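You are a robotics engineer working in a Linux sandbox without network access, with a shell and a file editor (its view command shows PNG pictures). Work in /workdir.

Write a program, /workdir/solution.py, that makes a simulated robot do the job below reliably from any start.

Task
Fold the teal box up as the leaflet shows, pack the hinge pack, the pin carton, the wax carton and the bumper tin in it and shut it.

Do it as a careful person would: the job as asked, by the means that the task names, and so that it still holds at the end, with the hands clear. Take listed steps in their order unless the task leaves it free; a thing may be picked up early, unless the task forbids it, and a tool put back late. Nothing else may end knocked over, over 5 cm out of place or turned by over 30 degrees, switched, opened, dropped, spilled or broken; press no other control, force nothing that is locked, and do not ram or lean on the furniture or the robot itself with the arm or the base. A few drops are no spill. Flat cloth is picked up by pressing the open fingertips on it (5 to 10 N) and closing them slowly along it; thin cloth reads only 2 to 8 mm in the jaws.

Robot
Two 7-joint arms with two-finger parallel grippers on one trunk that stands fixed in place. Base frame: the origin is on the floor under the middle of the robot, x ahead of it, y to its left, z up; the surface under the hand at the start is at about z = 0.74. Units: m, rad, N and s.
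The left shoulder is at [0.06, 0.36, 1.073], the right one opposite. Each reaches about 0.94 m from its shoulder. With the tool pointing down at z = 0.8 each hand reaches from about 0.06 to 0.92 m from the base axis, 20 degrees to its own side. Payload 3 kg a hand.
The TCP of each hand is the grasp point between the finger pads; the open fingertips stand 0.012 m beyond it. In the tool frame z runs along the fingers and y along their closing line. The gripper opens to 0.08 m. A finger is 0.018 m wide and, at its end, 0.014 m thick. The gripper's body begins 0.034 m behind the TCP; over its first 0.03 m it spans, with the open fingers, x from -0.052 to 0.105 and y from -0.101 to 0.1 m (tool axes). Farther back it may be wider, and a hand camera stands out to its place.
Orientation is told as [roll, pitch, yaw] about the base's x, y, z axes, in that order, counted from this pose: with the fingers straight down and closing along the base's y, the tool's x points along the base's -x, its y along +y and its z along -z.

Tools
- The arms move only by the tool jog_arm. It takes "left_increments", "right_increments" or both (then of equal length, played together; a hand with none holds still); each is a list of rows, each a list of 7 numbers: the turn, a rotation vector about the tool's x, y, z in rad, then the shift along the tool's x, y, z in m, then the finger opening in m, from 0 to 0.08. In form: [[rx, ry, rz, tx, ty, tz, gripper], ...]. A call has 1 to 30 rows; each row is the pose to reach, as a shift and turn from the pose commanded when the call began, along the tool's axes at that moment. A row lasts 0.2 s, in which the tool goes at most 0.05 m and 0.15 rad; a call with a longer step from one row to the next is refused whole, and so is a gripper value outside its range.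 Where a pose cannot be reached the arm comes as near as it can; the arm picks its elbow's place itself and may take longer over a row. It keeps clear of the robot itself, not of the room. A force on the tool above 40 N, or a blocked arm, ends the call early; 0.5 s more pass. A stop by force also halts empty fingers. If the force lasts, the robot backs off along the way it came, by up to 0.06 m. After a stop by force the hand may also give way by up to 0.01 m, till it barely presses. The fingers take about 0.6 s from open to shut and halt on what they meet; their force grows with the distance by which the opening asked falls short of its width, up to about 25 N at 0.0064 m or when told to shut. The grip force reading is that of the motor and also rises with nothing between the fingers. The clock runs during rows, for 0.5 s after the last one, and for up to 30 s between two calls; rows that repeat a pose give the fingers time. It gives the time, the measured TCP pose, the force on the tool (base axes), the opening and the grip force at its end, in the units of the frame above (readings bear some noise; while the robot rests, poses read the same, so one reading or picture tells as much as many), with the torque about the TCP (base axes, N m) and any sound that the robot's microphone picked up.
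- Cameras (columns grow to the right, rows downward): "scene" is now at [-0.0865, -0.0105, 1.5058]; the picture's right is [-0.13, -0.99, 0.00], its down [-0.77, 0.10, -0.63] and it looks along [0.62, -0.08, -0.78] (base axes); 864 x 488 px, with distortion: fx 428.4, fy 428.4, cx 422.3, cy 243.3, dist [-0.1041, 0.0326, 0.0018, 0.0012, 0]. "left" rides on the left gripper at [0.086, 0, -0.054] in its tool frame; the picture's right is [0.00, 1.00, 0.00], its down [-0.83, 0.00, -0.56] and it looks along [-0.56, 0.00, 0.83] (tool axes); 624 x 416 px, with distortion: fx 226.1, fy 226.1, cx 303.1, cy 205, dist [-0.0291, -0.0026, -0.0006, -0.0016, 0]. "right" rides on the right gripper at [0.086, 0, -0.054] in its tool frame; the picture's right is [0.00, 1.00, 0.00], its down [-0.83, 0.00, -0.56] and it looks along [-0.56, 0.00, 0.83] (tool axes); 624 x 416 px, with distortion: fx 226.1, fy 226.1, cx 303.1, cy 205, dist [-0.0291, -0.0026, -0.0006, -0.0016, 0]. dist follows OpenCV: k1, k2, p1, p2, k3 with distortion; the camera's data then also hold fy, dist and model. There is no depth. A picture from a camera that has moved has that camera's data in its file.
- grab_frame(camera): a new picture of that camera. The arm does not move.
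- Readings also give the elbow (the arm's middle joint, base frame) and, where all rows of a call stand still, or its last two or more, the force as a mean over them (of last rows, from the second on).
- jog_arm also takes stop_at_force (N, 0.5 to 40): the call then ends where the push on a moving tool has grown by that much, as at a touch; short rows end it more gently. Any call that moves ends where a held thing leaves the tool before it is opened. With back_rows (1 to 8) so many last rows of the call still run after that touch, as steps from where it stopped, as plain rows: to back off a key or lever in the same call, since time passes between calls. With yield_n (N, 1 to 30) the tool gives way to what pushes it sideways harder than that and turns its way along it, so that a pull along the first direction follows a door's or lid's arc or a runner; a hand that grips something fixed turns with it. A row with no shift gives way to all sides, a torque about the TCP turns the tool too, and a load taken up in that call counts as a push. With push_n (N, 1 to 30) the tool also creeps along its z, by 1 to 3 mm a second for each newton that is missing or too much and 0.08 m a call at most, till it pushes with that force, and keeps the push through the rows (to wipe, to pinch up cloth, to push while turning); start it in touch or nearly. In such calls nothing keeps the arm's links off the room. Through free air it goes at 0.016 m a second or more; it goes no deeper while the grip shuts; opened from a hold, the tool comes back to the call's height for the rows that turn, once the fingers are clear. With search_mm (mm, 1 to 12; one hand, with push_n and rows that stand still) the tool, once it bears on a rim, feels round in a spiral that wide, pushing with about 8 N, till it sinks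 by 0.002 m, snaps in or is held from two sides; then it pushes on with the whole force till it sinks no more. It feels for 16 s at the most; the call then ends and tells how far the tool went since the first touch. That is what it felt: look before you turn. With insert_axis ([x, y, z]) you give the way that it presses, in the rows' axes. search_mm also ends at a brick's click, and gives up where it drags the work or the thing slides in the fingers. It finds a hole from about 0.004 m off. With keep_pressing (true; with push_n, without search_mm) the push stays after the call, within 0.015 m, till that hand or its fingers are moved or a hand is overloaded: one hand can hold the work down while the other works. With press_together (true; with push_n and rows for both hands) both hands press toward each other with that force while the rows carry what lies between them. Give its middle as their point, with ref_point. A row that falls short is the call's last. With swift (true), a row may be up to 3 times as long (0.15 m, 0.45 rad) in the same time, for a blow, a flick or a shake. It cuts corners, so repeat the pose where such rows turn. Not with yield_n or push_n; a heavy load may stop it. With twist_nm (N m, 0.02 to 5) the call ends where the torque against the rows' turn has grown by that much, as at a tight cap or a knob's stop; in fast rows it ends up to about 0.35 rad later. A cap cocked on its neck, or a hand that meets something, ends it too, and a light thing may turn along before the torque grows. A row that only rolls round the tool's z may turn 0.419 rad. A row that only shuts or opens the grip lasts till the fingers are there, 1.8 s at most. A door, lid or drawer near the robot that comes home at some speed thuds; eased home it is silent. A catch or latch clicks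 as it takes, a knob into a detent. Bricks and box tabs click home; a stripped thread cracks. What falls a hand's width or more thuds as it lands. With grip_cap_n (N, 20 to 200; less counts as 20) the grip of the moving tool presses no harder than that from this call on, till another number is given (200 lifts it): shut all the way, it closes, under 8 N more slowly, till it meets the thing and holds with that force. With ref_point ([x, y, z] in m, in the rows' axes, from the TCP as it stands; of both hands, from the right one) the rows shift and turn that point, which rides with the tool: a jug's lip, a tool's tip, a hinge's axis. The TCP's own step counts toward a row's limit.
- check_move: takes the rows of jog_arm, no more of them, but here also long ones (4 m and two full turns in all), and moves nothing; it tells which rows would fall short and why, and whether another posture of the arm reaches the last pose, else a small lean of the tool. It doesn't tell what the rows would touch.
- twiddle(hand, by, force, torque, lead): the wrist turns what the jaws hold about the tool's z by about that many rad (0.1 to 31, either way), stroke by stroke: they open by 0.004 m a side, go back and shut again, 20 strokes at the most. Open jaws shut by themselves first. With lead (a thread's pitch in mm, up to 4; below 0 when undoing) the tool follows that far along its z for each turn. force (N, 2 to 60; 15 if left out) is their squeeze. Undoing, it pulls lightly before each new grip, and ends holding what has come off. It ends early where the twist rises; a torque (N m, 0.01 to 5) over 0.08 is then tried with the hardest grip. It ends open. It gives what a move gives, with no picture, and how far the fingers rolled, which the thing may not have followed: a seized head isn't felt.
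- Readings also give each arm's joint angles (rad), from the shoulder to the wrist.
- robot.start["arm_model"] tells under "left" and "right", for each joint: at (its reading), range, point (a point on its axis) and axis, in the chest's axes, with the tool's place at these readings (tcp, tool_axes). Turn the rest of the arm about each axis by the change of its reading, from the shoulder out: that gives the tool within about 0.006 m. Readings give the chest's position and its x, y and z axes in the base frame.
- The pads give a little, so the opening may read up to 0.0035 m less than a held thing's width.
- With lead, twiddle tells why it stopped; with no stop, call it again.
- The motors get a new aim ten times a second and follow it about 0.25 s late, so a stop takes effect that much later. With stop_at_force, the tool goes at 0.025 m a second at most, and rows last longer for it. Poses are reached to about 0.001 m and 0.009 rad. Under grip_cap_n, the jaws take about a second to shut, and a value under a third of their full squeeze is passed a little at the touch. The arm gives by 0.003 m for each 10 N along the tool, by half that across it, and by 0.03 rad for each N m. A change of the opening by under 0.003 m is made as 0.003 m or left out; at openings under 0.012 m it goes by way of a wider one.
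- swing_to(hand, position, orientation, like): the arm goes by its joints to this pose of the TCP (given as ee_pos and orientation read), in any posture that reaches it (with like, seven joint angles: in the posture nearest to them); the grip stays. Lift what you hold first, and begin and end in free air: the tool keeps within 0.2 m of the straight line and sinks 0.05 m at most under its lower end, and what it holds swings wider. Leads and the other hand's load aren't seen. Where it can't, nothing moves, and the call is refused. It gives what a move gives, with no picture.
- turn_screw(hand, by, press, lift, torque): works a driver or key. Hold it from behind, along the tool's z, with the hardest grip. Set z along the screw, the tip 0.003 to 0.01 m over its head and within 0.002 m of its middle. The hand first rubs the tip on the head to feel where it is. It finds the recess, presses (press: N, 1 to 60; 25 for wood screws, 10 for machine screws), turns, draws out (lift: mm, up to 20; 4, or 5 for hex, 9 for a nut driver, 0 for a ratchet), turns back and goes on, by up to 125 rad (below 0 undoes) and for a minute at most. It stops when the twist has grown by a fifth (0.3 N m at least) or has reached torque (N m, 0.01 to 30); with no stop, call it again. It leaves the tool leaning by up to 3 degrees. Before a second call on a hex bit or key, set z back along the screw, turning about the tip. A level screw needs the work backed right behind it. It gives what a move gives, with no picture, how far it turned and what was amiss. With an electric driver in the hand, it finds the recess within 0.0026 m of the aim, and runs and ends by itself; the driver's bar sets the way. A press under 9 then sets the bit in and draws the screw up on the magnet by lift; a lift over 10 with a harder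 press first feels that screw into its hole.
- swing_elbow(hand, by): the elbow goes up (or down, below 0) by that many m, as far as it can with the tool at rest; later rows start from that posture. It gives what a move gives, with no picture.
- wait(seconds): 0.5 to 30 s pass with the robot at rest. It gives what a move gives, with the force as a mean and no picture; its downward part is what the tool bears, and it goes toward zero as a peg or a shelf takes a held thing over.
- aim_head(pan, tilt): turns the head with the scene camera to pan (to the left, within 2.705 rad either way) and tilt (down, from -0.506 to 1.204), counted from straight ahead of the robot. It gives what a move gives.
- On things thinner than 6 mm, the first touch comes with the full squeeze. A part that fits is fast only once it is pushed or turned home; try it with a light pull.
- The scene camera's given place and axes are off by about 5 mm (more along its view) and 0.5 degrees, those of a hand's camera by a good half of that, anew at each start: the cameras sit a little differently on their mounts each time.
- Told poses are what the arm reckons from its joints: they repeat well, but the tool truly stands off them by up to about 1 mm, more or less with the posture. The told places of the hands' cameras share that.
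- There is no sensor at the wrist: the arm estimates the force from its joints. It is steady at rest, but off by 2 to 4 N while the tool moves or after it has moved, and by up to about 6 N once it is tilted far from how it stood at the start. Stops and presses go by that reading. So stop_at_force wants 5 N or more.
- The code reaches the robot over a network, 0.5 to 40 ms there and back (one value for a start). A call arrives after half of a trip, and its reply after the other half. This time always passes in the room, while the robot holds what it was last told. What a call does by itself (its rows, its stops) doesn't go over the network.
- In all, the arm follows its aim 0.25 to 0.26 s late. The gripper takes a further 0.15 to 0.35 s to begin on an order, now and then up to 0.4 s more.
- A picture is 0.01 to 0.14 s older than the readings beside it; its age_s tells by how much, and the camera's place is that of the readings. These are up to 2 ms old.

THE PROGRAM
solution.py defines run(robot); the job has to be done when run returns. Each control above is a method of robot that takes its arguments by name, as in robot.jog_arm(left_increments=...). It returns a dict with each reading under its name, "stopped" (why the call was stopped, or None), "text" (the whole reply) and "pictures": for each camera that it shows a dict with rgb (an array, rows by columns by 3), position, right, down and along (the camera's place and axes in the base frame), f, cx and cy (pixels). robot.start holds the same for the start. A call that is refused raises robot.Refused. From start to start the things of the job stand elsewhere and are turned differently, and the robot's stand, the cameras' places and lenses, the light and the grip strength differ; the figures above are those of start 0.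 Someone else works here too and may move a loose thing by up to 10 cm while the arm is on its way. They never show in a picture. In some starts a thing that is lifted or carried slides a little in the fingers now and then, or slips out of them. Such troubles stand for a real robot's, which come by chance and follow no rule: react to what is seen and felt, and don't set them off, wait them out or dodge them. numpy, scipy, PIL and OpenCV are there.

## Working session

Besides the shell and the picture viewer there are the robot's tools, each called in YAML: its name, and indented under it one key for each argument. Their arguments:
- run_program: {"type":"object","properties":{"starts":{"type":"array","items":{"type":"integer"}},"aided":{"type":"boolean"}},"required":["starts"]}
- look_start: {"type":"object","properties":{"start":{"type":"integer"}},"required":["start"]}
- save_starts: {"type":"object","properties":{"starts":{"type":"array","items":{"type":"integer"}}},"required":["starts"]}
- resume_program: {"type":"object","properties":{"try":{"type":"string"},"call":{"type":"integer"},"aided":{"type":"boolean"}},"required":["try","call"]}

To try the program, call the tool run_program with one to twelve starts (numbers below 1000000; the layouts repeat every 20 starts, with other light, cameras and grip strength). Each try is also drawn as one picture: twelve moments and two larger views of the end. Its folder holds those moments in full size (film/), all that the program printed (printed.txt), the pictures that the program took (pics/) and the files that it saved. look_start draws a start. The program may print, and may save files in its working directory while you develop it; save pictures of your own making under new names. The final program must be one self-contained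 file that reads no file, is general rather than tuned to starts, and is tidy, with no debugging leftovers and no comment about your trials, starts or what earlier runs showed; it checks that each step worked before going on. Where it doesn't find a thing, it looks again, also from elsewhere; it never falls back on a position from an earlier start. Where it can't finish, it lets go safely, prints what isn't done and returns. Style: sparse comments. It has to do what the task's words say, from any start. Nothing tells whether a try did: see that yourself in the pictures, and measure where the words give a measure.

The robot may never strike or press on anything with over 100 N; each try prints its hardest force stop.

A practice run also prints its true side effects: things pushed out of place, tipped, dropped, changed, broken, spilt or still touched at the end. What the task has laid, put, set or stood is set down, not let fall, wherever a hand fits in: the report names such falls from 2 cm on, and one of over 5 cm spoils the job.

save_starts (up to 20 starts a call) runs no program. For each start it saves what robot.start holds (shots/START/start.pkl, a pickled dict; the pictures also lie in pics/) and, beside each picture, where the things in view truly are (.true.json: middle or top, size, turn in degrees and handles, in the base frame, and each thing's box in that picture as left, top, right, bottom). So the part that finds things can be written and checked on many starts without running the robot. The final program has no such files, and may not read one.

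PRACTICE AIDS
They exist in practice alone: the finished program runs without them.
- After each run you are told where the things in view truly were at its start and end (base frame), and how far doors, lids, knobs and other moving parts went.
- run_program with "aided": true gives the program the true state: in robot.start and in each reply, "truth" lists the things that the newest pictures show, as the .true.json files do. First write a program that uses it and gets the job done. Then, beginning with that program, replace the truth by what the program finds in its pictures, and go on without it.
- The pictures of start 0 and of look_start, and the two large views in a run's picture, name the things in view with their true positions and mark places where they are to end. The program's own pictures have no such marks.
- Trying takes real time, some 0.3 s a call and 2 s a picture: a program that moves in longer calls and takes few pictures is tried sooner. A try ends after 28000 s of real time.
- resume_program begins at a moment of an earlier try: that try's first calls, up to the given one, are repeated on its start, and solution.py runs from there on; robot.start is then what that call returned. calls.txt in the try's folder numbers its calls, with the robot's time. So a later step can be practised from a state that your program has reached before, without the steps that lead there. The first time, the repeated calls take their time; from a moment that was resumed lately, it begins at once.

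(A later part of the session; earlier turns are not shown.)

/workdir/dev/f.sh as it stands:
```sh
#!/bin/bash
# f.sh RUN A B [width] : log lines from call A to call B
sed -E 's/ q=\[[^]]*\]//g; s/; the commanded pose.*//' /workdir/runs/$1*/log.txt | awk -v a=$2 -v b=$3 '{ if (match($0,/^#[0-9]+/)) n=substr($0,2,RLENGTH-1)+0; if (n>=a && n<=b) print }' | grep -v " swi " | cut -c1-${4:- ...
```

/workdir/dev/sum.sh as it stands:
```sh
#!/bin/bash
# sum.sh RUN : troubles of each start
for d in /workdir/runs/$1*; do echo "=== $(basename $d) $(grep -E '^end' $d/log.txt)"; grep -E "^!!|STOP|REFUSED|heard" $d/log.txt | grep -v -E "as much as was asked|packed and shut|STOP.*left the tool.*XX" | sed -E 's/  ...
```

run_program:
  starts: [129,130,112,113,117,128]
  aided: true

```text
start 129: the program ran to its end; ended at 1173 s after 630 calls; force stops 0; side effects: none; picture: runs/073_start129/film.png
truly, at the start (base frame, m): teal box middle [0.396, -0.238, 0.741], turned -29.0 degrees; hinge pack middle [0.643, -0.247, 0.75], turned -147.0 degrees; teal box inside top [0.397, -0.236, 0.743], turned -29.0 degrees; pin carton middle [0.59, -0.11, 0.753], turned 105.0 degrees; wax carton middle [0.689, -0.125, 0.749], turned -175.0 degrees; bumper tin middle [0.723, 0.008, 0.75], turned 169.0 degrees; leaflet middle [0.532, 0.242, 0.873], turned -1.0 degrees; teal box lid flap middle [0.549, 0.041, 0.741], turned to 0.0 degrees (shut 90.0, open 0.0); teal box left lid wing middle [0.405, 0.009, 0.741], turned to 0.0 degrees (shut 90.0, open 0.0); teal box lid middle [0.5, -0.047, 0.741], turned to 0.0 degrees (shut 90.0, open 0.0); teal box right front ear middle [0.448, -0.395, 0.741], turned to 0.0 degrees (shut 90.0, open 0.0); teal box front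 wall middle [0.342, -0.335, 0.741], turned to -0.0 degrees (shut 90.0, open 0.0); teal box wall top middle [0.329, -0.36, 0.741], turned to -0.0 degrees (shut 90.0, open 0.0); teal box right side middle [0.502, -0.296, 0.741], turned to 0.0 degrees (shut 90.0, open 0.0); teal box inner wall middle [0.316, -0.384, 0.741], turned to -0.0 degrees (shut 90.0, open 0.0); teal box right lid wing middle [0.599, -0.098, 0.741], turned to -0.0 degrees (shut 90.0, open 0.0)
truly, at the end (base frame, m): teal box middle [0.457, -0.291, 0.741], turned 1.0 degrees; hinge pack middle [0.491, -0.25, 0.753], turned -89.0 degrees; teal box inside top [0.457, -0.289, 0.743], turned 1.0 degrees; pin carton middle [0.495, -0.328, 0.753], turned 91.0 degrees; wax carton middle [0.419, -0.257, 0.752], turned 91.0 degrees; bumper tin middle [0.424, -0.336, 0.753], turned 109.0 degrees; leaflet middle [0.532, 0.244, 0.873], turned -2.0 degrees; teal box wall top middle [0.458, -0.375, 0.791], turned to 83.1 degrees (shut 90.0, open 0.0); teal box front wall middle [0.458, -0.378, 0.766], turned to 89.4 degrees (shut 90.0, open 0.0); teal box left front ear middle [0.39, -0.375, 0.766], turned to 89.6 degrees (shut 90.0, open 0.0); teal box inner wall middle [0.458, -0.371, 0.767], turned to 96.0 degrees (shut 90.0, open 0.0); teal box lid flap middle [0.458, -0.366, 0.768], turned to 86.2 degrees (shut 90.0, open 0.0); teal box right front ear middle [0.525, -0.374, 0.766], turned to 89.6 degrees (shut 90.0, open 0.0); teal box lid middle [0.457, -0.284, 0.789], turned to 93.5 degrees (shut 90.0, open 0.0); teal box left lid wing middle [0.365, -0.288, 0.77], turned to 89.2 degrees (shut 90.0, open 0.0); teal box left side middle [0.36, -0.292, 0.766], turned to 89.4 degrees (shut 90.0, open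 0.0)
truly, parts that move: teal box lid flap turns from 90 (shut) to 0 (open) degrees: 0 at the start, 0 to 107.5 on the way, 86.2 at the end; teal box left lid wing turns from 90 (shut) to 0 (open) degrees: 0 at the start, 0 to 150.6 on the way, 89.2 at the end; teal box lid turns from 90 (shut) to 0 (open) degrees: 0 at the start, -1.6 to 93.5 on the way, 93.5 at the end; teal box right front ear turns from 90 (shut) to 0 (open) degrees: 0 at the start, -2.1 to 135.5 on the way, 89.6 at the end; teal box front wall turns from 90 (shut) to 0 (open) degrees: -0 at the start, -9.2 to 91.1 on the way, 89.4 at the end; teal box wall top turns from 90 (shut) to 0 (open) degrees: -0 at the start, -11.7 to 98.4 on the way, 83.1 at the end; teal box right side turns from 90 (shut) to 0 (open) degrees: 0 at the start, -0.7 to 135.1 on the way, 89.4 at the end; teal box inner wall turns from 90 (shut) to 0 (open) degrees: -0 at the start, -12.1 to 110 on the way, 96 at the end
Clearing the table: stopped in row 8 (right hand): the held thing left the tool; the commanded pose is now the measured one
Clearing the table: stopped in row 2 (right hand): the held thing left the tool; the commanded pose is now the measured one
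Trouble in the step "fold the sides up": stopped in row 4 (right hand): the held thing left the tool; the commanded pose is now the measured one
The box is folded, packed and shut.

start 130: the program ran to its end; ended at 965 s after 505 calls; force stops 0; side effects: none; picture: runs/073_start130/film.png
truly, at the start (base frame, m): teal box middle [0.368, -0.243, 0.741], turned -7.0 degrees; hinge pack middle [0.625, -0.039, 0.75], turned -121.0 degrees; teal box inside top [0.368, -0.241, 0.743], turned -7.0 degrees; pin carton middle [0.694, 0.056, 0.75], turned 113.0 degrees; wax carton middle [0.655, -0.181, 0.749], turned -129.0 degrees; bumper tin middle [0.585, 0.05, 0.75], turned 8.0 degrees; teal box right front ear middle [0.474, -0.37, 0.741], turned to -0.0 degrees (shut 90.0, open 0.0); teal box right side middle [0.488, -0.258, 0.741], turned to 0.0 degrees (shut 90.0, open 0.0); leaflet middle [0.52, 0.239, 0.873], turned -3.0 degrees; teal box front wall middle [0.354, -0.353, 0.741], turned to -0.0 degrees (shut 90.0, open 0.0); teal box wall top middle [0.351, -0.381, 0.741], turned to -0.0 degrees (shut 90.0, open 0.0); teal box inner wall middle [0.347, -0.408, 0.741], turned to -0.0 degrees (shut 90.0, open 0.0); teal box right back ear middle [0.502, -0.148, 0.741], turned to 0.0 degrees (shut 90.0, open 0.0); teal box back wall middle [0.382, -0.133, 0.741], turned to -0.0 degrees (shut 90.0, open 0.0); teal box left front ear middle [0.234, -0.34, 0.741], turned to -0.0 degrees (shut 90.0, open 0.0); teal box left side middle [0.248, -0.228, 0.741], turned to 0.0 degrees (shut 90.0, open 0.0)
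truly, at the end (base frame, m): teal box middle [0.456, -0.299, 0.741], turned 0.0 degrees; hinge pack middle [0.489, -0.26, 0.753], turned -90.0 degrees; teal box inside top [0.456, -0.297, 0.743], turned 0.0 degrees; pin carton middle [0.492, -0.335, 0.753], turned 90.0 degrees; wax carton middle [0.417, -0.267, 0.752], turned -90.0 degrees; bumper tin middle [0.422, -0.342, 0.753], turned 114.0 degrees; teal box wall top middle [0.456, -0.382, 0.791], turned to 83.8 degrees (shut 90.0, open 0.0); leaflet middle [0.52, 0.239, 0.873], turned -3.0 degrees; teal box front wall middle [0.456, -0.385, 0.766], turned to 89.4 degrees (shut 90.0, open 0.0); teal box left front ear middle [0.388, -0.382, 0.766], turned to 89.6 degrees (shut 90.0, open 0.0); teal box inner wall middle [0.456, -0.378, 0.767], turned to 95.3 degrees (shut 90.0, open 0.0); teal box lid flap middle [0.456, -0.374, 0.766], turned to 85.9 degrees (shut 90.0, open 0.0); teal box right front ear middle [0.523, -0.382, 0.766], turned to 89.6 degrees (shut 90.0, open 0.0); teal box lid middle [0.456, -0.292, 0.789], turned to 93.8 degrees (shut 90.0, open 0.0); teal box left lid wing middle [0.364, -0.294, 0.769], turned to 90.1 degrees (shut 90.0, open 0.0); teal box left side middle [0.359, -0.299, 0.766], turned to 89.5 degrees (shut 90.0, open 0.0)
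truly, parts that move: teal box right front ear turns from 90 (shut) to 0 (open) degrees: -0 at the start, -1.7 to 135.3 on the way, 89.6 at the end; teal box right side turns from 90 (shut) to 0 (open) degrees: 0 at the start, 0 to 135.7 on the way, 89.5 at the end; teal box front wall turns from 90 (shut) to 0 (open) degrees: -0 at the start, -9.1 to 91.3 on the way, 89.4 at the end; teal box wall top turns from 90 (shut) to 0 (open) degrees: -0 at the start, -11.6 to 98.5 on the way, 83.8 at the end; teal box inner wall turns from 90 (shut) to 0 (open) degrees: -0 at the start, -11.9 to 109 on the way, 95.3 at the end; teal box right back ear turns from 90 (shut) to 0 (open) degrees: 0 at the start, -1.8 to 148.8 on the way, 89.4 at the end; teal box back wall turns from 90 (shut) to 0 (open) degrees: -0 at the start, -2.8 to 90.5 on the way, 87.2 at the end; teal box left front ear turns from 90 (shut) to 0 (open) degrees: -0 at the start, -5.4 to 135.2 on the way, 89.6 at the end
The box is folded, packed and shut.

start 112: the program ran to its end; ended at 1059 s after 588 calls; force stops 0; side effects: none; picture: runs/073_start112/film.png
truly, at the start (base frame, m): teal box middle [0.426, -0.221, 0.741], turned 2.0 degrees; hinge pack middle [0.696, -0.067, 0.75], turned -72.0 degrees; teal box inside top [0.426, -0.219, 0.743], turned 2.0 degrees; pin carton middle [0.709, -0.189, 0.75], turned -78.0 degrees; wax carton middle [0.613, 0.015, 0.749], turned -2.0 degrees; bumper tin middle [0.713, 0.059, 0.75], turned 119.0 degrees; leaflet middle [0.518, 0.238, 0.873], turned -4.0 degrees; teal box right front ear middle [0.551, -0.33, 0.741], turned to -0.0 degrees (shut 90.0, open 0.0); teal box wall top middle [0.431, -0.36, 0.741], turned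 to -0.0 degrees (shut 90.0, open 0.0); teal box inner wall middle [0.431, -0.387, 0.741], turned to -0.0 degrees (shut 90.0, open 0.0); teal box front wall middle [0.43, -0.332, 0.741], turned to -0.0 degrees (shut 90.0, open 0.0); teal box right lid wing middle [0.531, 0.003, 0.741], turned to 0.0 degrees (shut 90.0, open 0.0); teal box lid flap middle [0.417, 0.098, 0.741], turned to 0.0 degrees (shut 90.0, open 0.0); teal box right side middle [0.548, -0.217, 0.741], turned to 0.0 degrees (shut 90.0, open 0.0); leg socket middle [0.795, 0.128, 0.76], turned 0.0 degrees; leg socket middle [0.795, 0.042, 0.76], turned 0.0 degrees
truly, at the end (base frame, m): teal box middle [0.374, -0.292, 0.741], turned 0.0 degrees; hinge pack middle [0.496, -0.244, 0.75], turned -90.0 degrees; teal box inside top [0.374, -0.29, 0.743], turned 0.0 degrees; pin carton middle [0.409, -0.329, 0.753], turned -91.0 degrees; wax carton middle [0.337, -0.268, 0.752], turned -91.0 degrees; bumper tin middle [0.34, -0.339, 0.753], turned 87.0 degrees; teal box left side middle [0.278, -0.291, 0.766], turned to 89.0 degrees (shut 90.0, open 0.0); teal box left back ear middle [0.306, -0.207, 0.766], turned to 87.1 degrees (shut 90.0, open 0.0); teal box back wall middle [0.375, -0.186, 0.756], turned to 36.2 degrees (shut 90.0, open 0.0); teal box wall top middle [0.374, -0.376, 0.791], turned to 82.6 degrees (shut 90.0, open 0.0); teal box inner wall middle [0.374, -0.372, 0.767], turned to 96.5 degrees (shut 90.0, open 0.0); teal box front wall middle [0.374, -0.379, 0.766], turned to 89.5 degrees (shut 90.0, open 0.0); teal box right back ear middle [0.445, -0.208, 0.767], turned to 87.2 degrees (shut 90.0, open 0.0); teal box right side middle [0.471, -0.293, 0.766], turned to 88.8 degrees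 (shut 90.0, open 0.0); teal box left lid wing middle [0.284, -0.107, 0.835], turned to 89.5 degrees (shut 90.0, open 0.0); teal box lid middle [0.376, -0.099, 0.818], turned to -0.9 degrees (shut 90.0, open 0.0)
truly, parts that move: teal box right front ear turns from 90 (shut) to 0 (open) degrees: -0 at the start, -2.2 to 135.2 on the way, 89.7 at the end; teal box wall top turns from 90 (shut) to 0 (open) degrees: -0 at the start, -11.6 to 97.7 on the way, 82.6 at the end; teal box inner wall turns from 90 (shut) to 0 (open) degrees: -0 at the start, -11.9 to 110.6 on the way, 96.5 at the end; teal box front wall turns from 90 (shut) to 0 (open) degrees: -0 at the start, -9.1 to 91.4 on the way, 89.5 at the end; teal box right lid wing turns from 90 (shut) to 0 (open) degrees: 0 at the start, 0 to 156.2 on the way, 93.3 at the end; teal box lid flap turns from 90 (shut) to 0 (open) degrees: 0 at the start, 0 to 97.3 on the way, 50.1 at the end; teal box right side turns from 90 (shut) to 0 (open) degrees: 0 at the start, -0.1 to 136 on the way, 88.8 at the end; teal box left front ear turns from 90 (shut) to 0 (open) degrees: -0 at the start, -7.2 to 135.4 on the way, 89.6 at the end
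Clearing the table: the right jaws read 0.0000 m instead of 0.0270 m
Trouble in the step "pack the things": stopped in row 19 (right hand): the held thing left the tool; the commanded pose is now the measured one
Trouble in the step "pack the things": a hand fell short of its pose
Trouble in the step "pack the things": a hand fell short of its pose
Trouble in the step "pack the things": a hand fell short of its pose
Trouble in the step "pack the things": a hand fell short of its pose
Trouble in the step "pack the things": a hand fell short of its pose
Trouble in the step "pack the things": a hand fell short of its pose
Trouble in the step "pack the things": a hand fell short of its pose
Trouble in the step "pack the things": a hand fell short of its pose
Trouble in the step "pack the things": a hand fell short of its pose
Trouble in the step "pack the things": a hand fell short of its pose
Trouble in the step "pack the things": a hand fell short of its pose
Trouble in the step "pack the things": a hand fell short of its pose
Trouble in the step "pack the things": a hand fell short of its pose
Trouble in the step "pack the things": a hand fell short of its pose
Trouble in the step "pack the things": a hand fell short of its pose
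Not done: pack the things; shut the lid

start 113: the program ran to its end; ended at 951 s after 506 calls; force stops 0; side effects: none; picture: runs/073_start113/film.png
truly, at the start (base frame, m): teal box middle [0.367, -0.207, 0.741], turned -4.0 degrees; hinge pack middle [0.644, -0.137, 0.75], turned -20.0 degrees; teal box inside top [0.368, -0.205, 0.743], turned -4.0 degrees; pin carton middle [0.598, -0.003, 0.75], turned -110.0 degrees; wax carton middle [0.708, 0.025, 0.749], turned -142.0 degrees; bumper tin middle [0.682, 0.11, 0.75], turned 156.0 degrees; leaflet middle [0.471, 0.261, 0.873], turned -1.0 degrees; teal box right lid wing middle [0.493, 0.006, 0.741], turned to 0.0 degrees (shut 90.0, open 0.0); teal box lid flap middle [0.389, 0.111, 0.741], turned to 0.0 degrees (shut 90.0, open 0.0); teal box lid middle [0.382, 0.01, 0.741], turned to 0.0 degrees (shut 90.0, open 0.0); teal box right back ear middle [0.496, -0.104, 0.741], turned to 0.0 degrees (shut 90.0, open 0.0); teal box right front ear middle [0.481, -0.327, 0.741], turned to -0.0 degrees (shut 90.0, open 0.0); teal box back wall middle [0.375, -0.096, 0.741], turned to -0.0 degrees (shut 90.0, open 0.0); leg socket middle [0.795, 0.128, 0.76], turned 0.0 degrees; leg socket middle [0.795, 0.042, 0.76], turned 0.0 degrees; teal box inner wall middle [0.356, -0.373, 0.741], turned to -0.0 degrees (shut 90.0, open 0.0)
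truly, at the end (base frame, m): teal box middle [0.455, -0.294, 0.741], turned 1.0 degrees; hinge pack middle [0.488, -0.254, 0.753], turned 92.0 degrees; teal box inside top [0.455, -0.293, 0.743], turned 1.0 degrees; pin carton middle [0.492, -0.329, 0.753], turned -88.0 degrees; wax carton middle [0.416, -0.262, 0.752], turned -88.0 degrees; bumper tin middle [0.423, -0.337, 0.753], turned 157.0 degrees; leaflet middle [0.471, 0.261, 0.873], turned -1.0 degrees; teal box wall top middle [0.457, -0.378, 0.791], turned to 83.9 degrees (shut 90.0, open 0.0); teal box left front ear middle [0.39, -0.379, 0.766], turned to 89.6 degrees (shut 90.0, open 0.0); teal box front wall middle [0.457, -0.381, 0.766], turned to 89.4 degrees (shut 90.0, open 0.0); teal box inner wall middle [0.457, -0.374, 0.767], turned to 95.3 degrees (shut 90.0, open 0.0); teal box lid flap middle [0.457, -0.369, 0.767], turned to 86.0 degrees (shut 90.0, open 0.0); teal box right front ear middle [0.525, -0.376, 0.766], turned to 89.6 degrees (shut 90.0, open 0.0); teal box lid middle [0.455, -0.287, 0.789], turned to 93.7 degrees (shut 90.0, open 0.0); teal box left lid wing middle [0.363, -0.292, 0.77], turned to 89.6 degrees (shut 90.0, open 0.0); teal box left side middle [0.358, -0.297, 0.766], turned to 89.4 degrees (shut 90.0, open 0.0)
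truly, parts that move: teal box right lid wing turns from 90 (shut) to 0 (open) degrees: 0 at the start, -0.6 to 149 on the way, 88.4 at the end; teal box lid flap turns from 90 (shut) to 0 (open) degrees: 0 at the start, 0 to 109 on the way, 86 at the end; teal box lid turns from 90 (shut) to 0 (open) degrees: 0 at the start, -1.6 to 93.7 on the way, 93.7 at the end; teal box right back ear turns from 90 (shut) to 0 (open) degrees: 0 at the start, -1.4 to 148.4 on the way, 89.4 at the end; teal box right front ear turns from 90 (shut) to 0 (open) degrees: -0 at the start, -1.9 to 134.9 on the way, 89.6 at the end; teal box back wall turns from 90 (shut) to 0 (open) degrees: -0 at the start, -3.3 to 90.5 on the way, 87.2 at the end; teal box inner wall turns from 90 (shut) to 0 (open) degrees: -0 at the start, -12 to 109.5 on the way, 95.3 at the end; teal box wall top turns from 90 (shut) to 0 (open) degrees: -0 at the start, -11.6 to 98.3 on the way, 83.9 at the end
Trouble in the step "fold the wings and the flap": stopped in row 5 (right hand): the held thing left the tool; the commanded pose is now the measured one
The box is folded, packed and shut.

start 117: the program ran to its end; ended at 921 s after 474 calls; force stops 0; side effects: none; picture: runs/073_start117/film.png
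truly, at the start (base frame, m): teal box middle [0.543, -0.227, 0.741], turned 7.0 degrees; hinge pack middle [0.707, -0.181, 0.752], turned -69.0 degrees; teal box inside top [0.543, -0.226, 0.743], turned 7.0 degrees; pin carton middle [0.75, 0.038, 0.75], turned 40.0 degrees; wax carton middle [0.75, -0.058, 0.749], turned -147.0 degrees; bumper tin middle [0.63, 0.087, 0.752], turned 137.0 degrees; leaflet middle [0.503, 0.255, 0.873], turned -1.0 degrees; teal box lid flap middle [0.502, 0.089, 0.741], turned to 0.0 degrees (shut 90.0, open 0.0); teal box lid middle [0.515, -0.012, 0.741], turned to -0.0 degrees (shut 90.0, open 0.0); teal box right lid wing middle [0.625, 0.005, 0.741], turned to -0.0 degrees (shut 90.0, open 0.0); teal box left front ear middle [0.437, -0.354, 0.742], turned to -0.0 degrees (shut 90.0, open 0.0); teal box left side middle [0.423, -0.243, 0.741], turned to 0.0 degrees (shut 90.0, open 0.0); teal box left lid wing middle [0.405, -0.023, 0.741], turned to 0.0 degrees (shut 90.0, open 0.0); teal box front wall middle [0.557, -0.338, 0.742], turned to -0.0 degrees (shut 90.0, open 0.0); teal box wall top middle [0.561, -0.365, 0.742], turned to -0.0 degrees (shut 90.0, open 0.0); teal box inner wall middle [0.564, -0.393, 0.742], turned to -0.0 degrees (shut 90.0, open 0.0)
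truly, at the end (base frame, m): teal box middle [0.459, -0.285, 0.741], turned 1.0 degrees; hinge pack middle [0.492, -0.246, 0.753], turned -89.0 degrees; teal box inside top [0.459, -0.283, 0.743], turned 1.0 degrees; pin carton middle [0.495, -0.32, 0.753], turned -89.0 degrees; wax carton middle [0.42, -0.254, 0.752], turned -89.0 degrees; bumper tin middle [0.425, -0.326, 0.753], turned 135.0 degrees; leaflet middle [0.503, 0.255, 0.873], turned -1.0 degrees; teal box wall top middle [0.46, -0.368, 0.791], turned to 82.3 degrees (shut 90.0, open 0.0); teal box left front ear middle [0.392, -0.369, 0.766], turned to 89.6 degrees (shut 90.0, open 0.0); teal box front wall middle [0.46, -0.371, 0.766], turned to 89.5 degrees (shut 90.0, open 0.0); teal box inner wall middle [0.46, -0.364, 0.767], turned to 96.8 degrees (shut 90.0, open 0.0); teal box lid flap middle [0.46, -0.36, 0.766], turned to 85.9 degrees (shut 90.0, open 0.0); teal box right front ear middle [0.527, -0.367, 0.766], turned to 89.6 degrees (shut 90.0, open 0.0); teal box lid middle [0.459, -0.277, 0.788], turned to 93.9 degrees (shut 90.0, open 0.0); teal box left lid wing middle [0.366, -0.281, 0.769], turned to 88.5 degrees (shut 90.0, open 0.0); teal box left side middle [0.362, -0.286, 0.766], turned to 89.5 degrees (shut 90.0, open 0.0)
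truly, parts that move: teal box lid flap turns from 90 (shut) to 0 (open) degrees: 0 at the start, 0 to 108.9 on the way, 85.9 at the end; teal box lid turns from 90 (shut) to 0 (open) degrees: -0 at the start, -1.6 to 93.9 on the way, 93.9 at the end; teal box right lid wing turns from 90 (shut) to 0 (open) degrees: -0 at the start, -0.3 to 149.1 on the way, 88.5 at the end; teal box left front ear turns from 90 (shut) to 0 (open) degrees: -0 at the start, -4 to 135.5 on the way, 89.6 at the end; teal box left side turns from 90 (shut) to 0 (open) degrees: 0 at the start, -0.3 to 135.3 on the way, 89.5 at the end; teal box left lid wing turns from 90 (shut) to 0 (open) degrees: 0 at the start, 0 to 149.4 on the way, 88.5 at the end; teal box front wall turns from 90 (shut) to 0 (open) degrees: -0 at the start, -9.2 to 91.1 on the way, 89.5 at the end; teal box wall top turns from 90 (shut) to 0 (open) degrees: -0 at the start, -11.7 to 98.4 on the way, 82.3 at the end
The box is folded, packed and shut.

start 128: the program ran to its end; ended at 1236 s after 729 calls; force stops 1, the hardest at 40 N; side effects: none; picture: runs/073_start128/film.png
truly, at the start (base frame, m): teal box middle [0.49, -0.053, 0.741], turned 39.0 degrees; hinge pack middle [0.744, 0.178, 0.75], turned 111.0 degrees; teal box inside top [0.489, -0.051, 0.743], turned 39.0 degrees; pin carton middle [0.698, 0.022, 0.75], turned 3.0 degrees; wax carton middle [0.606, 0.153, 0.749], turned -40.0 degrees; bumper tin middle [0.762, -0.063, 0.75], turned 142.0 degrees; leaflet middle [0.535, 0.349, 0.873], turned -3.0 degrees; teal box inner wall middle [0.594, -0.183, 0.741], turned to -0.0 degrees (shut 90.0, open 0.0); teal box wall top middle [0.577, -0.161, 0.741],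 turned to -0.0 degrees (shut 90.0, open 0.0); teal box right lid wing middle [0.439, 0.189, 0.741], turned to 0.0 degrees (shut 90.0, open 0.0); teal box front wall middle [0.559, -0.14, 0.741], turned to -0.0 degrees (shut 90.0, open 0.0); teal box left front ear middle [0.465, -0.216, 0.741], turned to -0.0 degrees (shut 90.0, open 0.0); teal box right back ear middle [0.515, 0.109, 0.741], turned to 0.0 degrees (shut 90.0, open 0.0); teal box lid middle [0.354, 0.117, 0.741], turned to 0.0 degrees (shut 90.0, open 0.0); teal box right front ear middle [0.655, -0.065, 0.741], turned to -0.0 degrees (shut 90.0, open 0.0); teal box lid flap middle [0.291, 0.197, 0.741], turned to 0.0 degrees (shut 90.0, open 0.0)
truly, at the end (base frame, m): teal box middle [0.459, -0.207, 0.741], turned 0.0 degrees; hinge pack middle [0.494, -0.17, 0.753], turned 89.0 degrees; teal box inside top [0.459, -0.205, 0.743], turned 0.0 degrees; pin carton middle [0.698, 0.022, 0.75], turned 3.0 degrees; wax carton middle [0.42, -0.182, 0.752], turned -91.0 degrees; bumper tin middle [0.424, -0.251, 0.753], turned 157.0 degrees; leaflet middle [0.535, 0.349, 0.873], turned -3.0 degrees; teal box lid flap middle [0.46, 0.053, 0.885], turned to 50.1 degrees (shut 90.0, open 0.0); teal box wall top middle [0.458, -0.291, 0.791], turned to 83.7 degrees (shut 90.0, open 0.0); teal box front wall middle [0.458, -0.294, 0.766], turned to 89.4 degrees (shut 90.0, open 0.0); teal box left front ear middle [0.391, -0.29, 0.767], turned to 89.6 degrees (shut 90.0, open 0.0); teal box inner wall middle [0.458, -0.287, 0.767], turned to 95.4 degrees (shut 90.0, open 0.0); teal box left lid wing middle [0.368, -0.022, 0.835], turned to 91.6 degrees (shut 90.0, open 0.0); teal box lid middle [0.46, -0.014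, 0.818], turned to -0.8 degrees (shut 90.0, open 0.0); teal box left side middle [0.362, -0.207, 0.766], turned to 89.0 degrees (shut 90.0, open 0.0)
truly, parts that move: teal box inner wall turns from 90 (shut) to 0 (open) degrees: -0 at the start, -12.1 to 110 on the way, 95.4 at the end; teal box wall top turns from 90 (shut) to 0 (open) degrees: -0 at the start, -11.7 to 98.4 on the way, 83.7 at the end; teal box right lid wing turns from 90 (shut) to 0 (open) degrees: 0 at the start, -0.6 to 147.6 on the way, 87.6 at the end; teal box front wall turns from 90 (shut) to 0 (open) degrees: -0 at the start, -9.2 to 91.4 on the way, 89.4 at the end; teal box left front ear turns from 90 (shut) to 0 (open) degrees: -0 at the start, -5.3 to 135.2 on the way, 89.6 at the end; teal box right back ear turns from 90 (shut) to 0 (open) degrees: 0 at the start, -2.1 to 149.1 on the way, 87.5 at the end; teal box lid turns from 90 (shut) to 0 (open) degrees: 0 at the start, -1.6 to 4.8 on the way, -0.8 at the end; teal box right front ear turns from 90 (shut) to 0 (open) degrees: -0 at the start, -2 to 135.1 on the way, 89.6 at the end
Trouble in the step "pack the things": the pin carton is not where it was
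Trouble in the step "pack the things": the pin carton is not where it was
Trouble in the step "pack the things": the pin carton is not where it was
Trouble in the step "pack the things": the pin carton is not where it was
Trouble in the step "pack the things": the pin carton is not where it was
Trouble in the step "pack the things": the pin carton is not where it was
Trouble in the step "pack the things": the pin carton is not where it was
Trouble in the step "pack the things": the pin carton is not where it was
Trouble in the step "pack the things": the pin carton is not where it was
Trouble in the step "pack the things": the pin carton is not where it was
Trouble in the step "pack the things": the pin carton is not where it was
Trouble in the step "pack the things": the pin carton is not where it was
Trouble in the step "pack the things": the pin carton is not where it was
Trouble in the step "pack the things": the pin carton is not where it was
Trouble in the step "pack the things": the pin carton is not where it was
Trouble in the step "pack the things": the pin carton is not where it was
Not done: pack the things; shut the lid
```

```bash
cd /workdir && ls runs | tail -7 && dev/sum.sh 073_start112 200 | head -30; grep -n "########" runs/073_start112/log.txt | head -20
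```

```text
072_start110
073_start112
073_start113
073_start117
073_start128
073_start129
073_start130
=== 073_start112 end t 1058.8 cpu 11.994711175
!! Clearing the table: the right jaws read 0.0000 m instead of 0.0270 m
#208 t=450 jog R p=[ 0.51  -0.39   0.771] F=[1. 3. 2.] g=0.0120/32 STOP stopped in row 3 (right hand): the held thing left the tool 
#215 t=461 jog R p=[ 0.511 -0.39   0.759] F=[-4.  0. 24.] g=0.0094/10  ['heard: click, click']
#377 t=755 jog R p=[ 0.531 -0.242  0.827] F=[ 1.  1. -2.] g=0.0323/0 STOP stopped in row 19 (right hand): the held thing left the tool 
!! Trouble in the step "pack the things": stopped in row 19 (right hand): the held thing left the tool
!! Trouble in the step "pack the things": a hand fell short of its pose
!! Trouble in the step "pack the things": a hand fell short of its pose
!! Trouble in the step "pack the things": a hand fell short of its pose
!! Trouble in the step "pack the things": a hand fell short of its pose
!! Trouble in the step "pack the things": a hand fell short of its pose
!! Trouble in the step "pack the things": a hand fell short of its pose
!! Trouble in the step "pack the things": a hand fell short of its pose
!! Trouble in the step "pack the things": a hand fell short of its pose
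!! Trouble in the step "pack the things": a hand fell short of its pose
!! Trouble in the step "pack the things": a hand fell short of its pose
!! Trouble in the step "pack the things": a hand fell short of its pose
!! Trouble in the step "pack the things": a hand fell short of its pose
!! Trouble in the step "pack the things": a hand fell short of its pose
!! Trouble in the step "pack the things": a hand fell short of its pose
!! Trouble in the step "pack the things": a hand fell short of its pose
!! Not done: pack the things; shut the lid
1:######## survey at call 0 t=0 cpu 0
19:######## fold_sides at call 5 t=5 cpu 1
155:######## fold_ears at call 124 t=216 cpu 3
215:######## roll_front at call 182 t=394 cpu 4
260:######## fold_lid at call 227 t=478 cpu 5
339:######## raise_back at call 308 t=649 cpu 6
348:######## pack at call 318 t=677 cpu 6
427:######## pack at call 383 t=765 cpu 8
579:######## pack at call 518 t=975 cpu 12
587:######## pack at call 523 t=982 cpu 12
595:######## pack at call 528 t=988 cpu 12
603:######## pack at call 533 t=993 cpu 12
611:######## pack at call 538 t=999 cpu 12
619:######## pack at call 543 t=1005 cpu 12
627:######## pack at call 548 t=1011 cpu 12
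635:######## pack at call 553 t=1017 cpu 12
643:######## pack at call 558 t=1023 cpu 12
651:######## pack at call 563 t=1029 cpu 12
659:######## pack at call 568 t=1035 cpu 12
667:######## pack at call 573 t=1041 cpu 12
```

View /workdir/runs/073_start112/film.png

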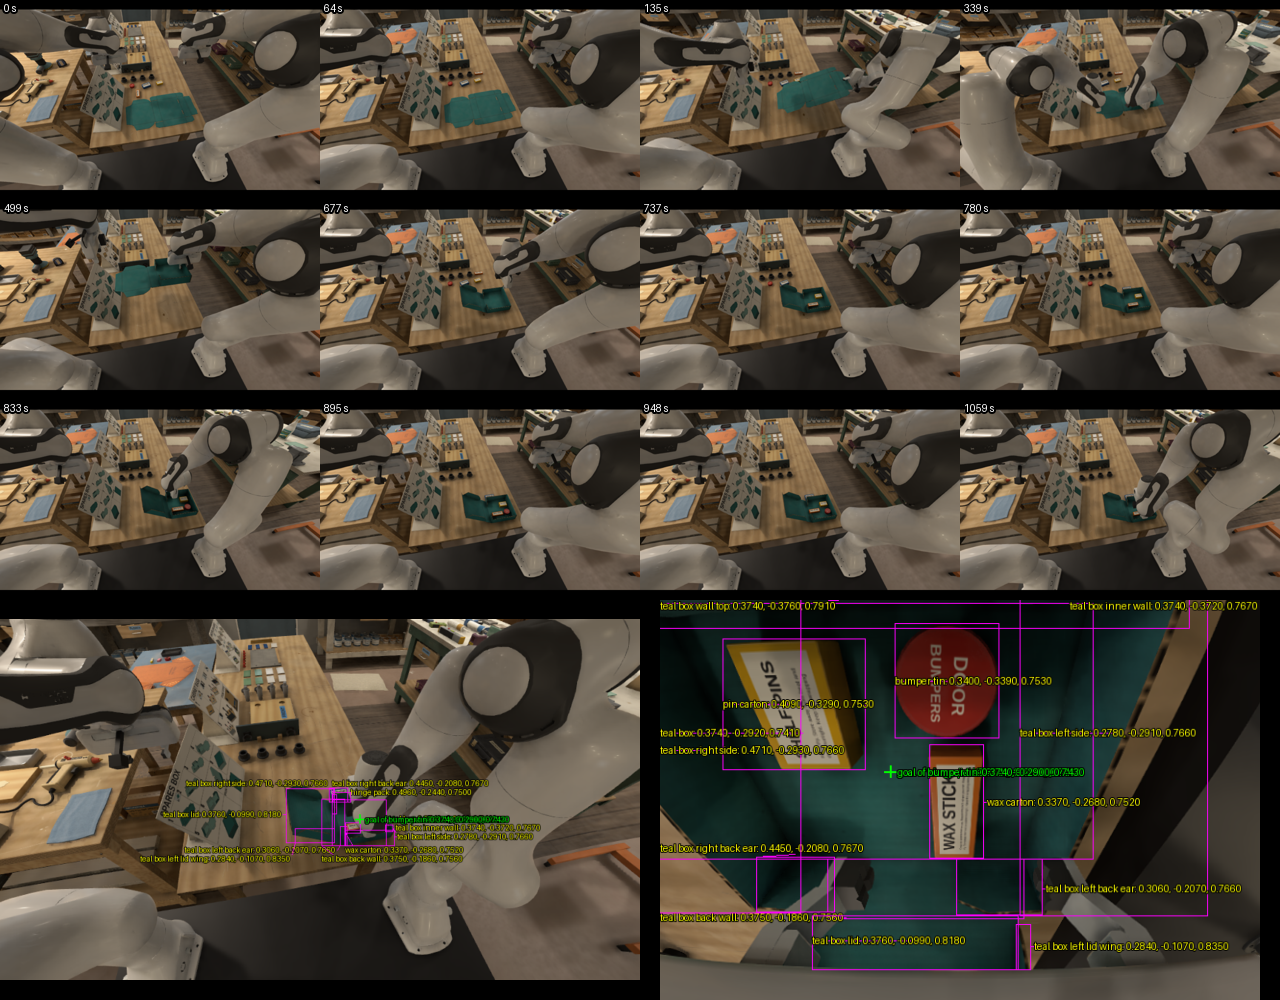

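```bash
cd /workdir && dev/f.sh 073_start112 368 400 170; echo ......; dev/f.sh 073_start112 478 526 190
```

```text
#369 t=741 jog R p=[ 0.695 -0.068  0.952] F=[ 1.  0. -1.] g=0.0598/0  
   see hinge pack right [  0.6945  -0.0658 107.    ] 0.95 true [0.696, -0.067, 0.75] -72.0 0
#371 t=743 jog R p=[ 0.695 -0.066  0.822] F=[ 1. -0. -0.] g=0.0570/0  
   see hinge pack right [  0.6946  -0.0654 107.    ] 0.99 true [0.696, -0.067, 0.75] -72.0 0
#373 t=744 jog R p=[ 0.695 -0.065  0.822] F=[ 1. -0. -0.] g=0.0570/0  
#374 t=747 jog R p=[ 0.695 -0.065  0.76 ] F=[-0.  0. -0.] g=0.0570/0  
#375 t=750 jog R p=[ 0.694 -0.065  0.76 ] F=[ 1.  0. -0.] g=0.0451/20  
#376 t=751 jog R p=[ 0.694 -0.065  0.777] F=[ 1.  0. -2.] g=0.0451/20  
#377 t=755 jog R p=[ 0.531 -0.242  0.827] F=[ 1.  1. -2.] g=0.0323/0 STOP stopped in row 19 (right hand): the held thing left the tool
!! Trouble in the step "pack the things": stopped in row 19 (right hand): the held thing left the tool
-- let_go ()
#379 t=758 jog R p=[ 0.531 -0.242  0.827] F=[ 1.  1. -2.] g=0.0141/0  
#380 t=760 jog R p=[ 0.531 -0.242  0.898] F=[ 2. -1. -2.] g=0.0141/0  
#381 t=761 jog R p=[ 0.531 -0.242  1.08 ] F=[ 2.  0. -2.] g=0.0141/0  
#383 t=765 jog R p=[ 0.42 -0.52  1.08] F=[ 2.  2. -1.] g=0.0795/0  
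######## pack at call 383 t=765 cpu 8
#385 t=768 jog R p=[ 0.457 -0.298  0.952] F=[ 0.  1. -1.] g=0.0795/0  
== locate #387 est [ 0.4566 -0.2781  0.74  ] yaw -0.7 found 0.75 err [-0.  2.  0.] dyaw -0.7 tilt 0 back=38/36 flap=50 e-+=89/87 w-=89 e++=89/87 w+=94
-- settle_tray ()
   see pin carton right [ 0.4917 -0.3142 90.    ] 1.07 true [0.492, -0.316, 0.753] -91.0 0
   see wax carton right [ 0.4181 -0.2481 90.    ] 0.97 true [0.419, -0.25, 0.752] -91.0 0
#389 t=770 jog R p=[ 0.457 -0.298  1.08 ] F=[ 1. -1. -2.] g=0.0795/0  
   see hinge pack scene None 0.00 true [0.583, -0.244, 0.75] -91.0 0
   see bumper tin scene [0.7194 0.0593 0.    ] 1.04 true [0.713, 0.059, 0.75] 119.0 0
   see hinge pack right [ 0.5817 -0.2437 90.    ] 0.91 true [0.583, -0.244, 0.75] -91.0 0
   see bumper tin right [0.7131 0.0583 0.    ] 0.94 true [0.713, 0.059, 0.75] 119.0 0
== locate #395 est [ 0.4573 -0.2777  0.74  ] yaw -0.6 found 0.81 err [0. 2. 0.] dyaw -0.6 tilt 0 back=38 flap=50/50 e-+=89 w-=89 e++=89 w+=94
-- take bumper tin right c=0.7 yaw=120 lean=0 op=0.055 [0.7131 0.0583 0.    ]
#397 t=784 jog R p=[0.713 0.058 0.951] F=[ 1.  1. -2.] g=0.0546/0  
   see bumper tin right [0.7118 0.0599 0.    ] 1.19 true [0.713, 0.059, 0.75] 119.0 0
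#399 t=785 jog R p=[0.712 0.06  0.822] F=[ 0.  0. -1.] g=0.0546/0  
   see bumper tin right [0.7119 0.0599 0.    ] 1.19 true [0.713, 0.059, 0.75] 119.0 0
......
#478 t=908 jog L p=[ 0.333 -0.257  0.773] F=[-2. -0.  4.] g=0.0000/31  
#479 t=910 jog L p=[ 0.337 -0.308  0.773] F=[-1.  2.  3.] g=0.0000/31  
#480 t=913 jog L p=[ 0.336 -0.308  0.952] F=[-1.  0.  0.] g=0.0000/31  
#481 t=915 jog L p=[ 0.32  -0.267  1.12 ] F=[-2. -1.  0.] g=0.0000/32  
#483 t=921 jog L p=[0.42 0.3  1.12] F=[-2. -2. -0.] g=0.0797/0  
   see wax carton scene [ 0.3393 -0.2813 90.    ] 0.82 true [0.336, -0.281, 0.752] -91.0 0
== locate #485 est [ 0.3734 -0.2925  0.74  ] yaw -0.1 found 0.72 err [0. 3. 0.] dyaw -0.1 tilt 0 back=38 flap=49/50 e-+=89 w-=89 e++=89/87 w+=94
-- nudge (<<run_path>.Thing object at 0x7fce7ad63490>,)
#487 t=928 jog L p=[ 0.34  -0.281  0.952] F=[-1. -1.  1.] g=0.0000/34  
   see wax carton left [ 0.3362 -0.2785 90.    ] 0.99 true [0.336, -0.281, 0.752] -91.0 0
#489 t=929 jog L p=[ 0.337 -0.279  0.823] F=[-1. -0.  0.] g=0.0000/34  
   see wax carton left [ 0.3361 -0.2765 90.    ] 1.01 true [0.336, -0.281, 0.752] -91.0 0
#491 t=930 jog L p=[ 0.336 -0.277  0.812] F=[-0. -0.  1.] g=0.0000/33  
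#492 t=934 jog L p=[ 0.336 -0.277  0.773] F=[-1.  0.  1.] g=0.0000/33 STOP stopped in row 16 (left hand): the force on the tool changed by as much as was asked
#493 t=934 jog L p=[ 0.336 -0.276  0.773] F=[-2. -0.  4.] g=0.0000/33  
#494 t=937 jog L p=[ 0.364 -0.239  0.773] F=[-3. -1.  4.] g=0.0000/33  
#495 t=940 jog L p=[ 0.364 -0.238  0.952] F=[-1.  0. -1.] g=0.0000/33  
#496 t=941 jog L p=[ 0.365 -0.237  1.12 ] F=[-1. -0. -0.] g=0.0000/33  
#498 t=948 jog L p=[0.42 0.3  1.12] F=[-1. -1. -0.] g=0.0800/0  
   see wax carton scene [ 0.3661 -0.2441 90.    ] 0.86 true [0.363, -0.245, 0.752] -90.0 0
== locate #500 est [ 0.3747 -0.2897  0.74  ] yaw -0.4 found 0.75 err [1. 2. 0.] dyaw -0.4 tilt 0 back=38 flap=49/50 e-+=89 w-=89 e++=89/87 w+=94
-- take wax carton right c=0.0 yaw=90 lean=0 op=0.050 [ 0.3661 -0.2441 90.    ]
#502 t=952 jog R p=[ 0.366 -0.244  0.952] F=[ 1.  1. -0.] g=0.0640/0  
   see wax carton right [ 0.3622 -0.2426 90.    ] 1.01 true [0.363, -0.245, 0.752] -90.0 0
#504 t=953 jog R p=[ 0.362 -0.243  0.822] F=[ 1. -1. -0.] g=0.0490/0  
   see wax carton right [ 0.3619 -0.2415 90.    ] 1.04 true [0.363, -0.245, 0.752] -90.0 0
#506 t=954 jog R p=[ 0.362 -0.242  0.822] F=[ 1. -2. -1.] g=0.0490/0  
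#507 t=957 jog R p=[ 0.362 -0.242  0.76 ] F=[ 1. -1. -1.] g=0.0490/0  
#508 t=961 jog R p=[ 0.362 -0.242  0.76 ] F=[ 1. -1. -1.] g=0.0269/21  
#509 t=962 jog R p=[ 0.362 -0.242  0.777] F=[ 1.  0. -3.] g=0.0269/21  
#510 t=965 jog R p=[ 0.337 -0.261  0.827] F=[ 1.  1. -0.] g=0.0269/21  
   see wax carton right [  0.329   -0.2569 101.    ] 0.86 true [0.337, -0.264, 0.819] -91.0 0
== locate #512 est [ 0.3737 -0.2903  0.74  ] yaw -0.8 found 0.58 err [-0.  2.  0.] dyaw -0.8 tilt 0 back=38/36 flap=49 e-+=89/87 w-=89/90 e++=89/87 w+=94
-- put wax carton right yaw=89 [ 0.3361 -0.2649  0.74  ] 0.075 0.003
#513 t=967 jog R p=[ 0.336 -0.265  0.812] F=[ 1. -1. -1.] g=0.0269/21  ['right hand out of reach, approached as far as the arm can: row 2 (row 2: joint 4 at its end (1 is at the shoulder); s
!! Trouble in the step "pack the things": a hand fell short of its pose
-- let_go ()
#515 t=971 jog R p=[ 0.336 -0.265  0.76 ] F=[ 0.  1. -2.] g=0.0269/20  
#516 t=973 jog R p=[ 0.336 -0.265  0.76 ] F=[ 1.  1. -1.] g=0.0410/0  
#517 t=974 jog R p=[ 0.336 -0.265  0.789] F=[ 1.  0. -2.] g=0.0410/0  ["right hand out of reach, approached as far as the arm can: row 2 (row 2: the arm would meet the robot's body; short by
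#518 t=975 jog R p=[ 0.336 -0.265  0.789] F=[ 2.  0. -2.] g=0.0410/0  ["right hand out of reach, approached as far as the arm can: row 1 (row 1: the arm would meet the robot's body; short by
######## pack at call 518 t=975 cpu 12
-- settle_tray ()
#519 t=975 jog R p=[ 0.336 -0.265  0.789] F=[ 2.  0. -2.] g=0.0410/0  ["right hand out of reach, approached as far as the arm can: row 1 (row 1: the arm would meet the robot's body; short by
!! Trouble in the step "pack the things": a hand fell short of its pose
-- let_go ()
#521 t=978 jog R p=[ 0.336 -0.265  0.789] F=[ 1.  0. -2.] g=0.0549/0  
#522 t=981 jog R p=[ 0.336 -0.265  0.807] F=[ 1. -0. -2.] g=0.0549/0  ['right hand out of reach, approached as far as the arm can: row 2 (row 2: joint 4 at its end (1 is at the shoulder); sh
#523 t=982 jog R p=[ 0.337 -0.265  0.808] F=[ 1. -0. -2.] g=0.0549/0  ['right hand out of reach, approached as far as the arm can: row 1 (row 1: joint 4 at its end (1 is at the shoulder); sh
######## pack at call 523 t=982 cpu 12
-- settle_tray ()
#524 t=983 jog R p=[ 0.337 -0.265  0.808] F=[ 0.  0. -2.] g=0.0549/0  ['right hand out of reach, approached as far as the arm can: row 1 (row 1: joint 4 at its end (1 is at the shoulder); sh
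!! Trouble in the step "pack the things": a hand fell short of its pose
-- let_go ()
#526 t=986 jog R p=[ 0.337 -0.265  0.808] F=[ 1.  0. -2.] g=0.0690/0  
```

```bash
cd /workdir && dev/sum.sh 073_start128 200 | head -8; grep -n "see pin\|take pin" runs/073_start128/log.txt | head -30 | cut -c1-200
```

```text
=== 073_start128 end t 1236.3 cpu 15.597880534
#76 t=123 jog L p=[0.41  0.051 0.756] F=[-0. -0. -1.] g=0.0800/0 R p=[ 0.472 -0.154  0.757] F=[-2.  1. -1.] g=0.0796/0 STOP stopped in row 10 (left hand): the force on the tool passed its limit at 40 
#254 t=532 jog R p=[ 0.488 -0.283  0.769] F=[1. 2. 0.] g=0.0340/2 STOP stopped in row 4 (right hand): the held thing left the tool 
#259 t=537 jog R p=[ 0.487 -0.292  0.771] F=[-0.  2.  2.] g=0.0103/34 STOP stopped in row 2 (right hand): the held thing left the tool 
#265 t=546 jog R p=[ 0.488 -0.291  0.759] F=[-8. -2. 23.] g=0.0093/15  ['heard: click, click']
!! Trouble in the step "pack the things": the pin carton is not where it was
!! Trouble in the step "pack the things": the pin carton is not where it was
!! Trouble in the step "pack the things": the pin carton is not where it was
8:   see pin carton left [0.692  0.0223 2.    ] 1.03 true [0.698, 0.022, 0.75] 3.0 0
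12:   see pin carton right [0.6919 0.0235 3.    ] 1.07 true [0.698, 0.022, 0.75] 3.0 0
16:   see pin carton scene [0.6915 0.0228 3.    ] 0.95 true [0.698, 0.022, 0.75] 3.0 0
25:   see pin carton scene [0.6914 0.0228 3.    ] 0.96 true [0.698, 0.022, 0.75] 3.0 0
49:   see pin carton scene [0.6916 0.0226 3.    ] 0.94 true [0.698, 0.022, 0.75] 3.0 0
66:   see pin carton scene [0.6915 0.0227 3.    ] 0.94 true [0.698, 0.022, 0.75] 3.0 0
83:   see pin carton scene [0.6913 0.023  5.    ] 0.95 true [0.698, 0.022, 0.75] 3.0 0
100:   see pin carton scene [0.6913 0.0229 5.    ] 0.95 true [0.698, 0.022, 0.75] 3.0 0
117:   see pin carton scene [0.6913 0.0232 5.    ] 0.94 true [0.698, 0.022, 0.75] 3.0 0
134:   see pin carton scene [0.6913 0.0225 3.    ] 0.95 true [0.698, 0.022, 0.75] 3.0 0
151:   see pin carton scene [0.6916 0.0227 3.    ] 0.94 true [0.698, 0.022, 0.75] 3.0 0
403:   see pin carton scene None 0.00 true [0.698, 0.022, 0.75] 3.0 0
430:   see pin carton scene [  0.4226  -0.1843 109.    ] 0.50 true [0.698, 0.022, 0.75] 3.0 0
456:   see pin carton scene [  0.4227  -0.1851 105.    ] 0.58 true [0.698, 0.022, 0.75] 3.0 0
478:   see pin carton scene [  0.4221  -0.1852 105.    ] 0.45 true [0.698, 0.022, 0.75] 3.0 0
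505:   see pin carton scene [  0.4225  -0.1853 105.    ] 0.56 true [0.698, 0.022, 0.75] 3.0 0
527:   see pin carton scene [  0.4226  -0.1851 107.    ] 0.60 true [0.698, 0.022, 0.75] 3.0 0
549:   see pin carton scene [  0.4227  -0.1854 105.    ] 0.62 true [0.698, 0.022, 0.75] 3.0 0
571:   see pin carton scene [  0.4223  -0.1851 107.    ] 0.61 true [0.698, 0.022, 0.75] 3.0 0
593:   see pin carton scene [  0.4222  -0.1847 109.    ] 0.50 true [0.698, 0.022, 0.75] 3.0 0
615:   see pin carton scene [  0.4223  -0.185  107.    ] 0.53 true [0.698, 0.022, 0.75] 3.0 0
637:   see pin carton scene [  0.4222  -0.1855 105.    ] 0.53 true [0.698, 0.022, 0.75] 3.0 0
659:   see pin carton scene [  0.4223  -0.1844 108.    ] 0.60 true [0.698, 0.022, 0.75] 3.0 0
681:   see pin carton scene [  0.4224  -0.185  107.    ] 0.60 true [0.698, 0.022, 0.75] 3.0 0
703:   see pin carton scene [  0.4225  -0.1849 105.    ] 0.61 true [0.698, 0.022, 0.75] 3.0 0
725:   see pin carton scene [  0.4225  -0.1848 105.    ] 0.60 true [0.698, 0.022, 0.75] 3.0 0
747:   see pin carton scene [  0.4228  -0.1855 105.    ] 0.61 true [0.698, 0.022, 0.75] 3.0 0
769:   see pin carton scene [  0.4224  -0.1854 105.    ] 0.62 true [0.698, 0.022, 0.75] 3.0 0
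791:   see pin carton scene [  0.4228  -0.1849 105.    ] 0.49 true [0.698, 0.022, 0.75] 3.0 0
813:   see pin carton scene [  0.4226  -0.1847 107.    ] 0.61 true [0.698, 0.022, 0.75] 3.0 0
```

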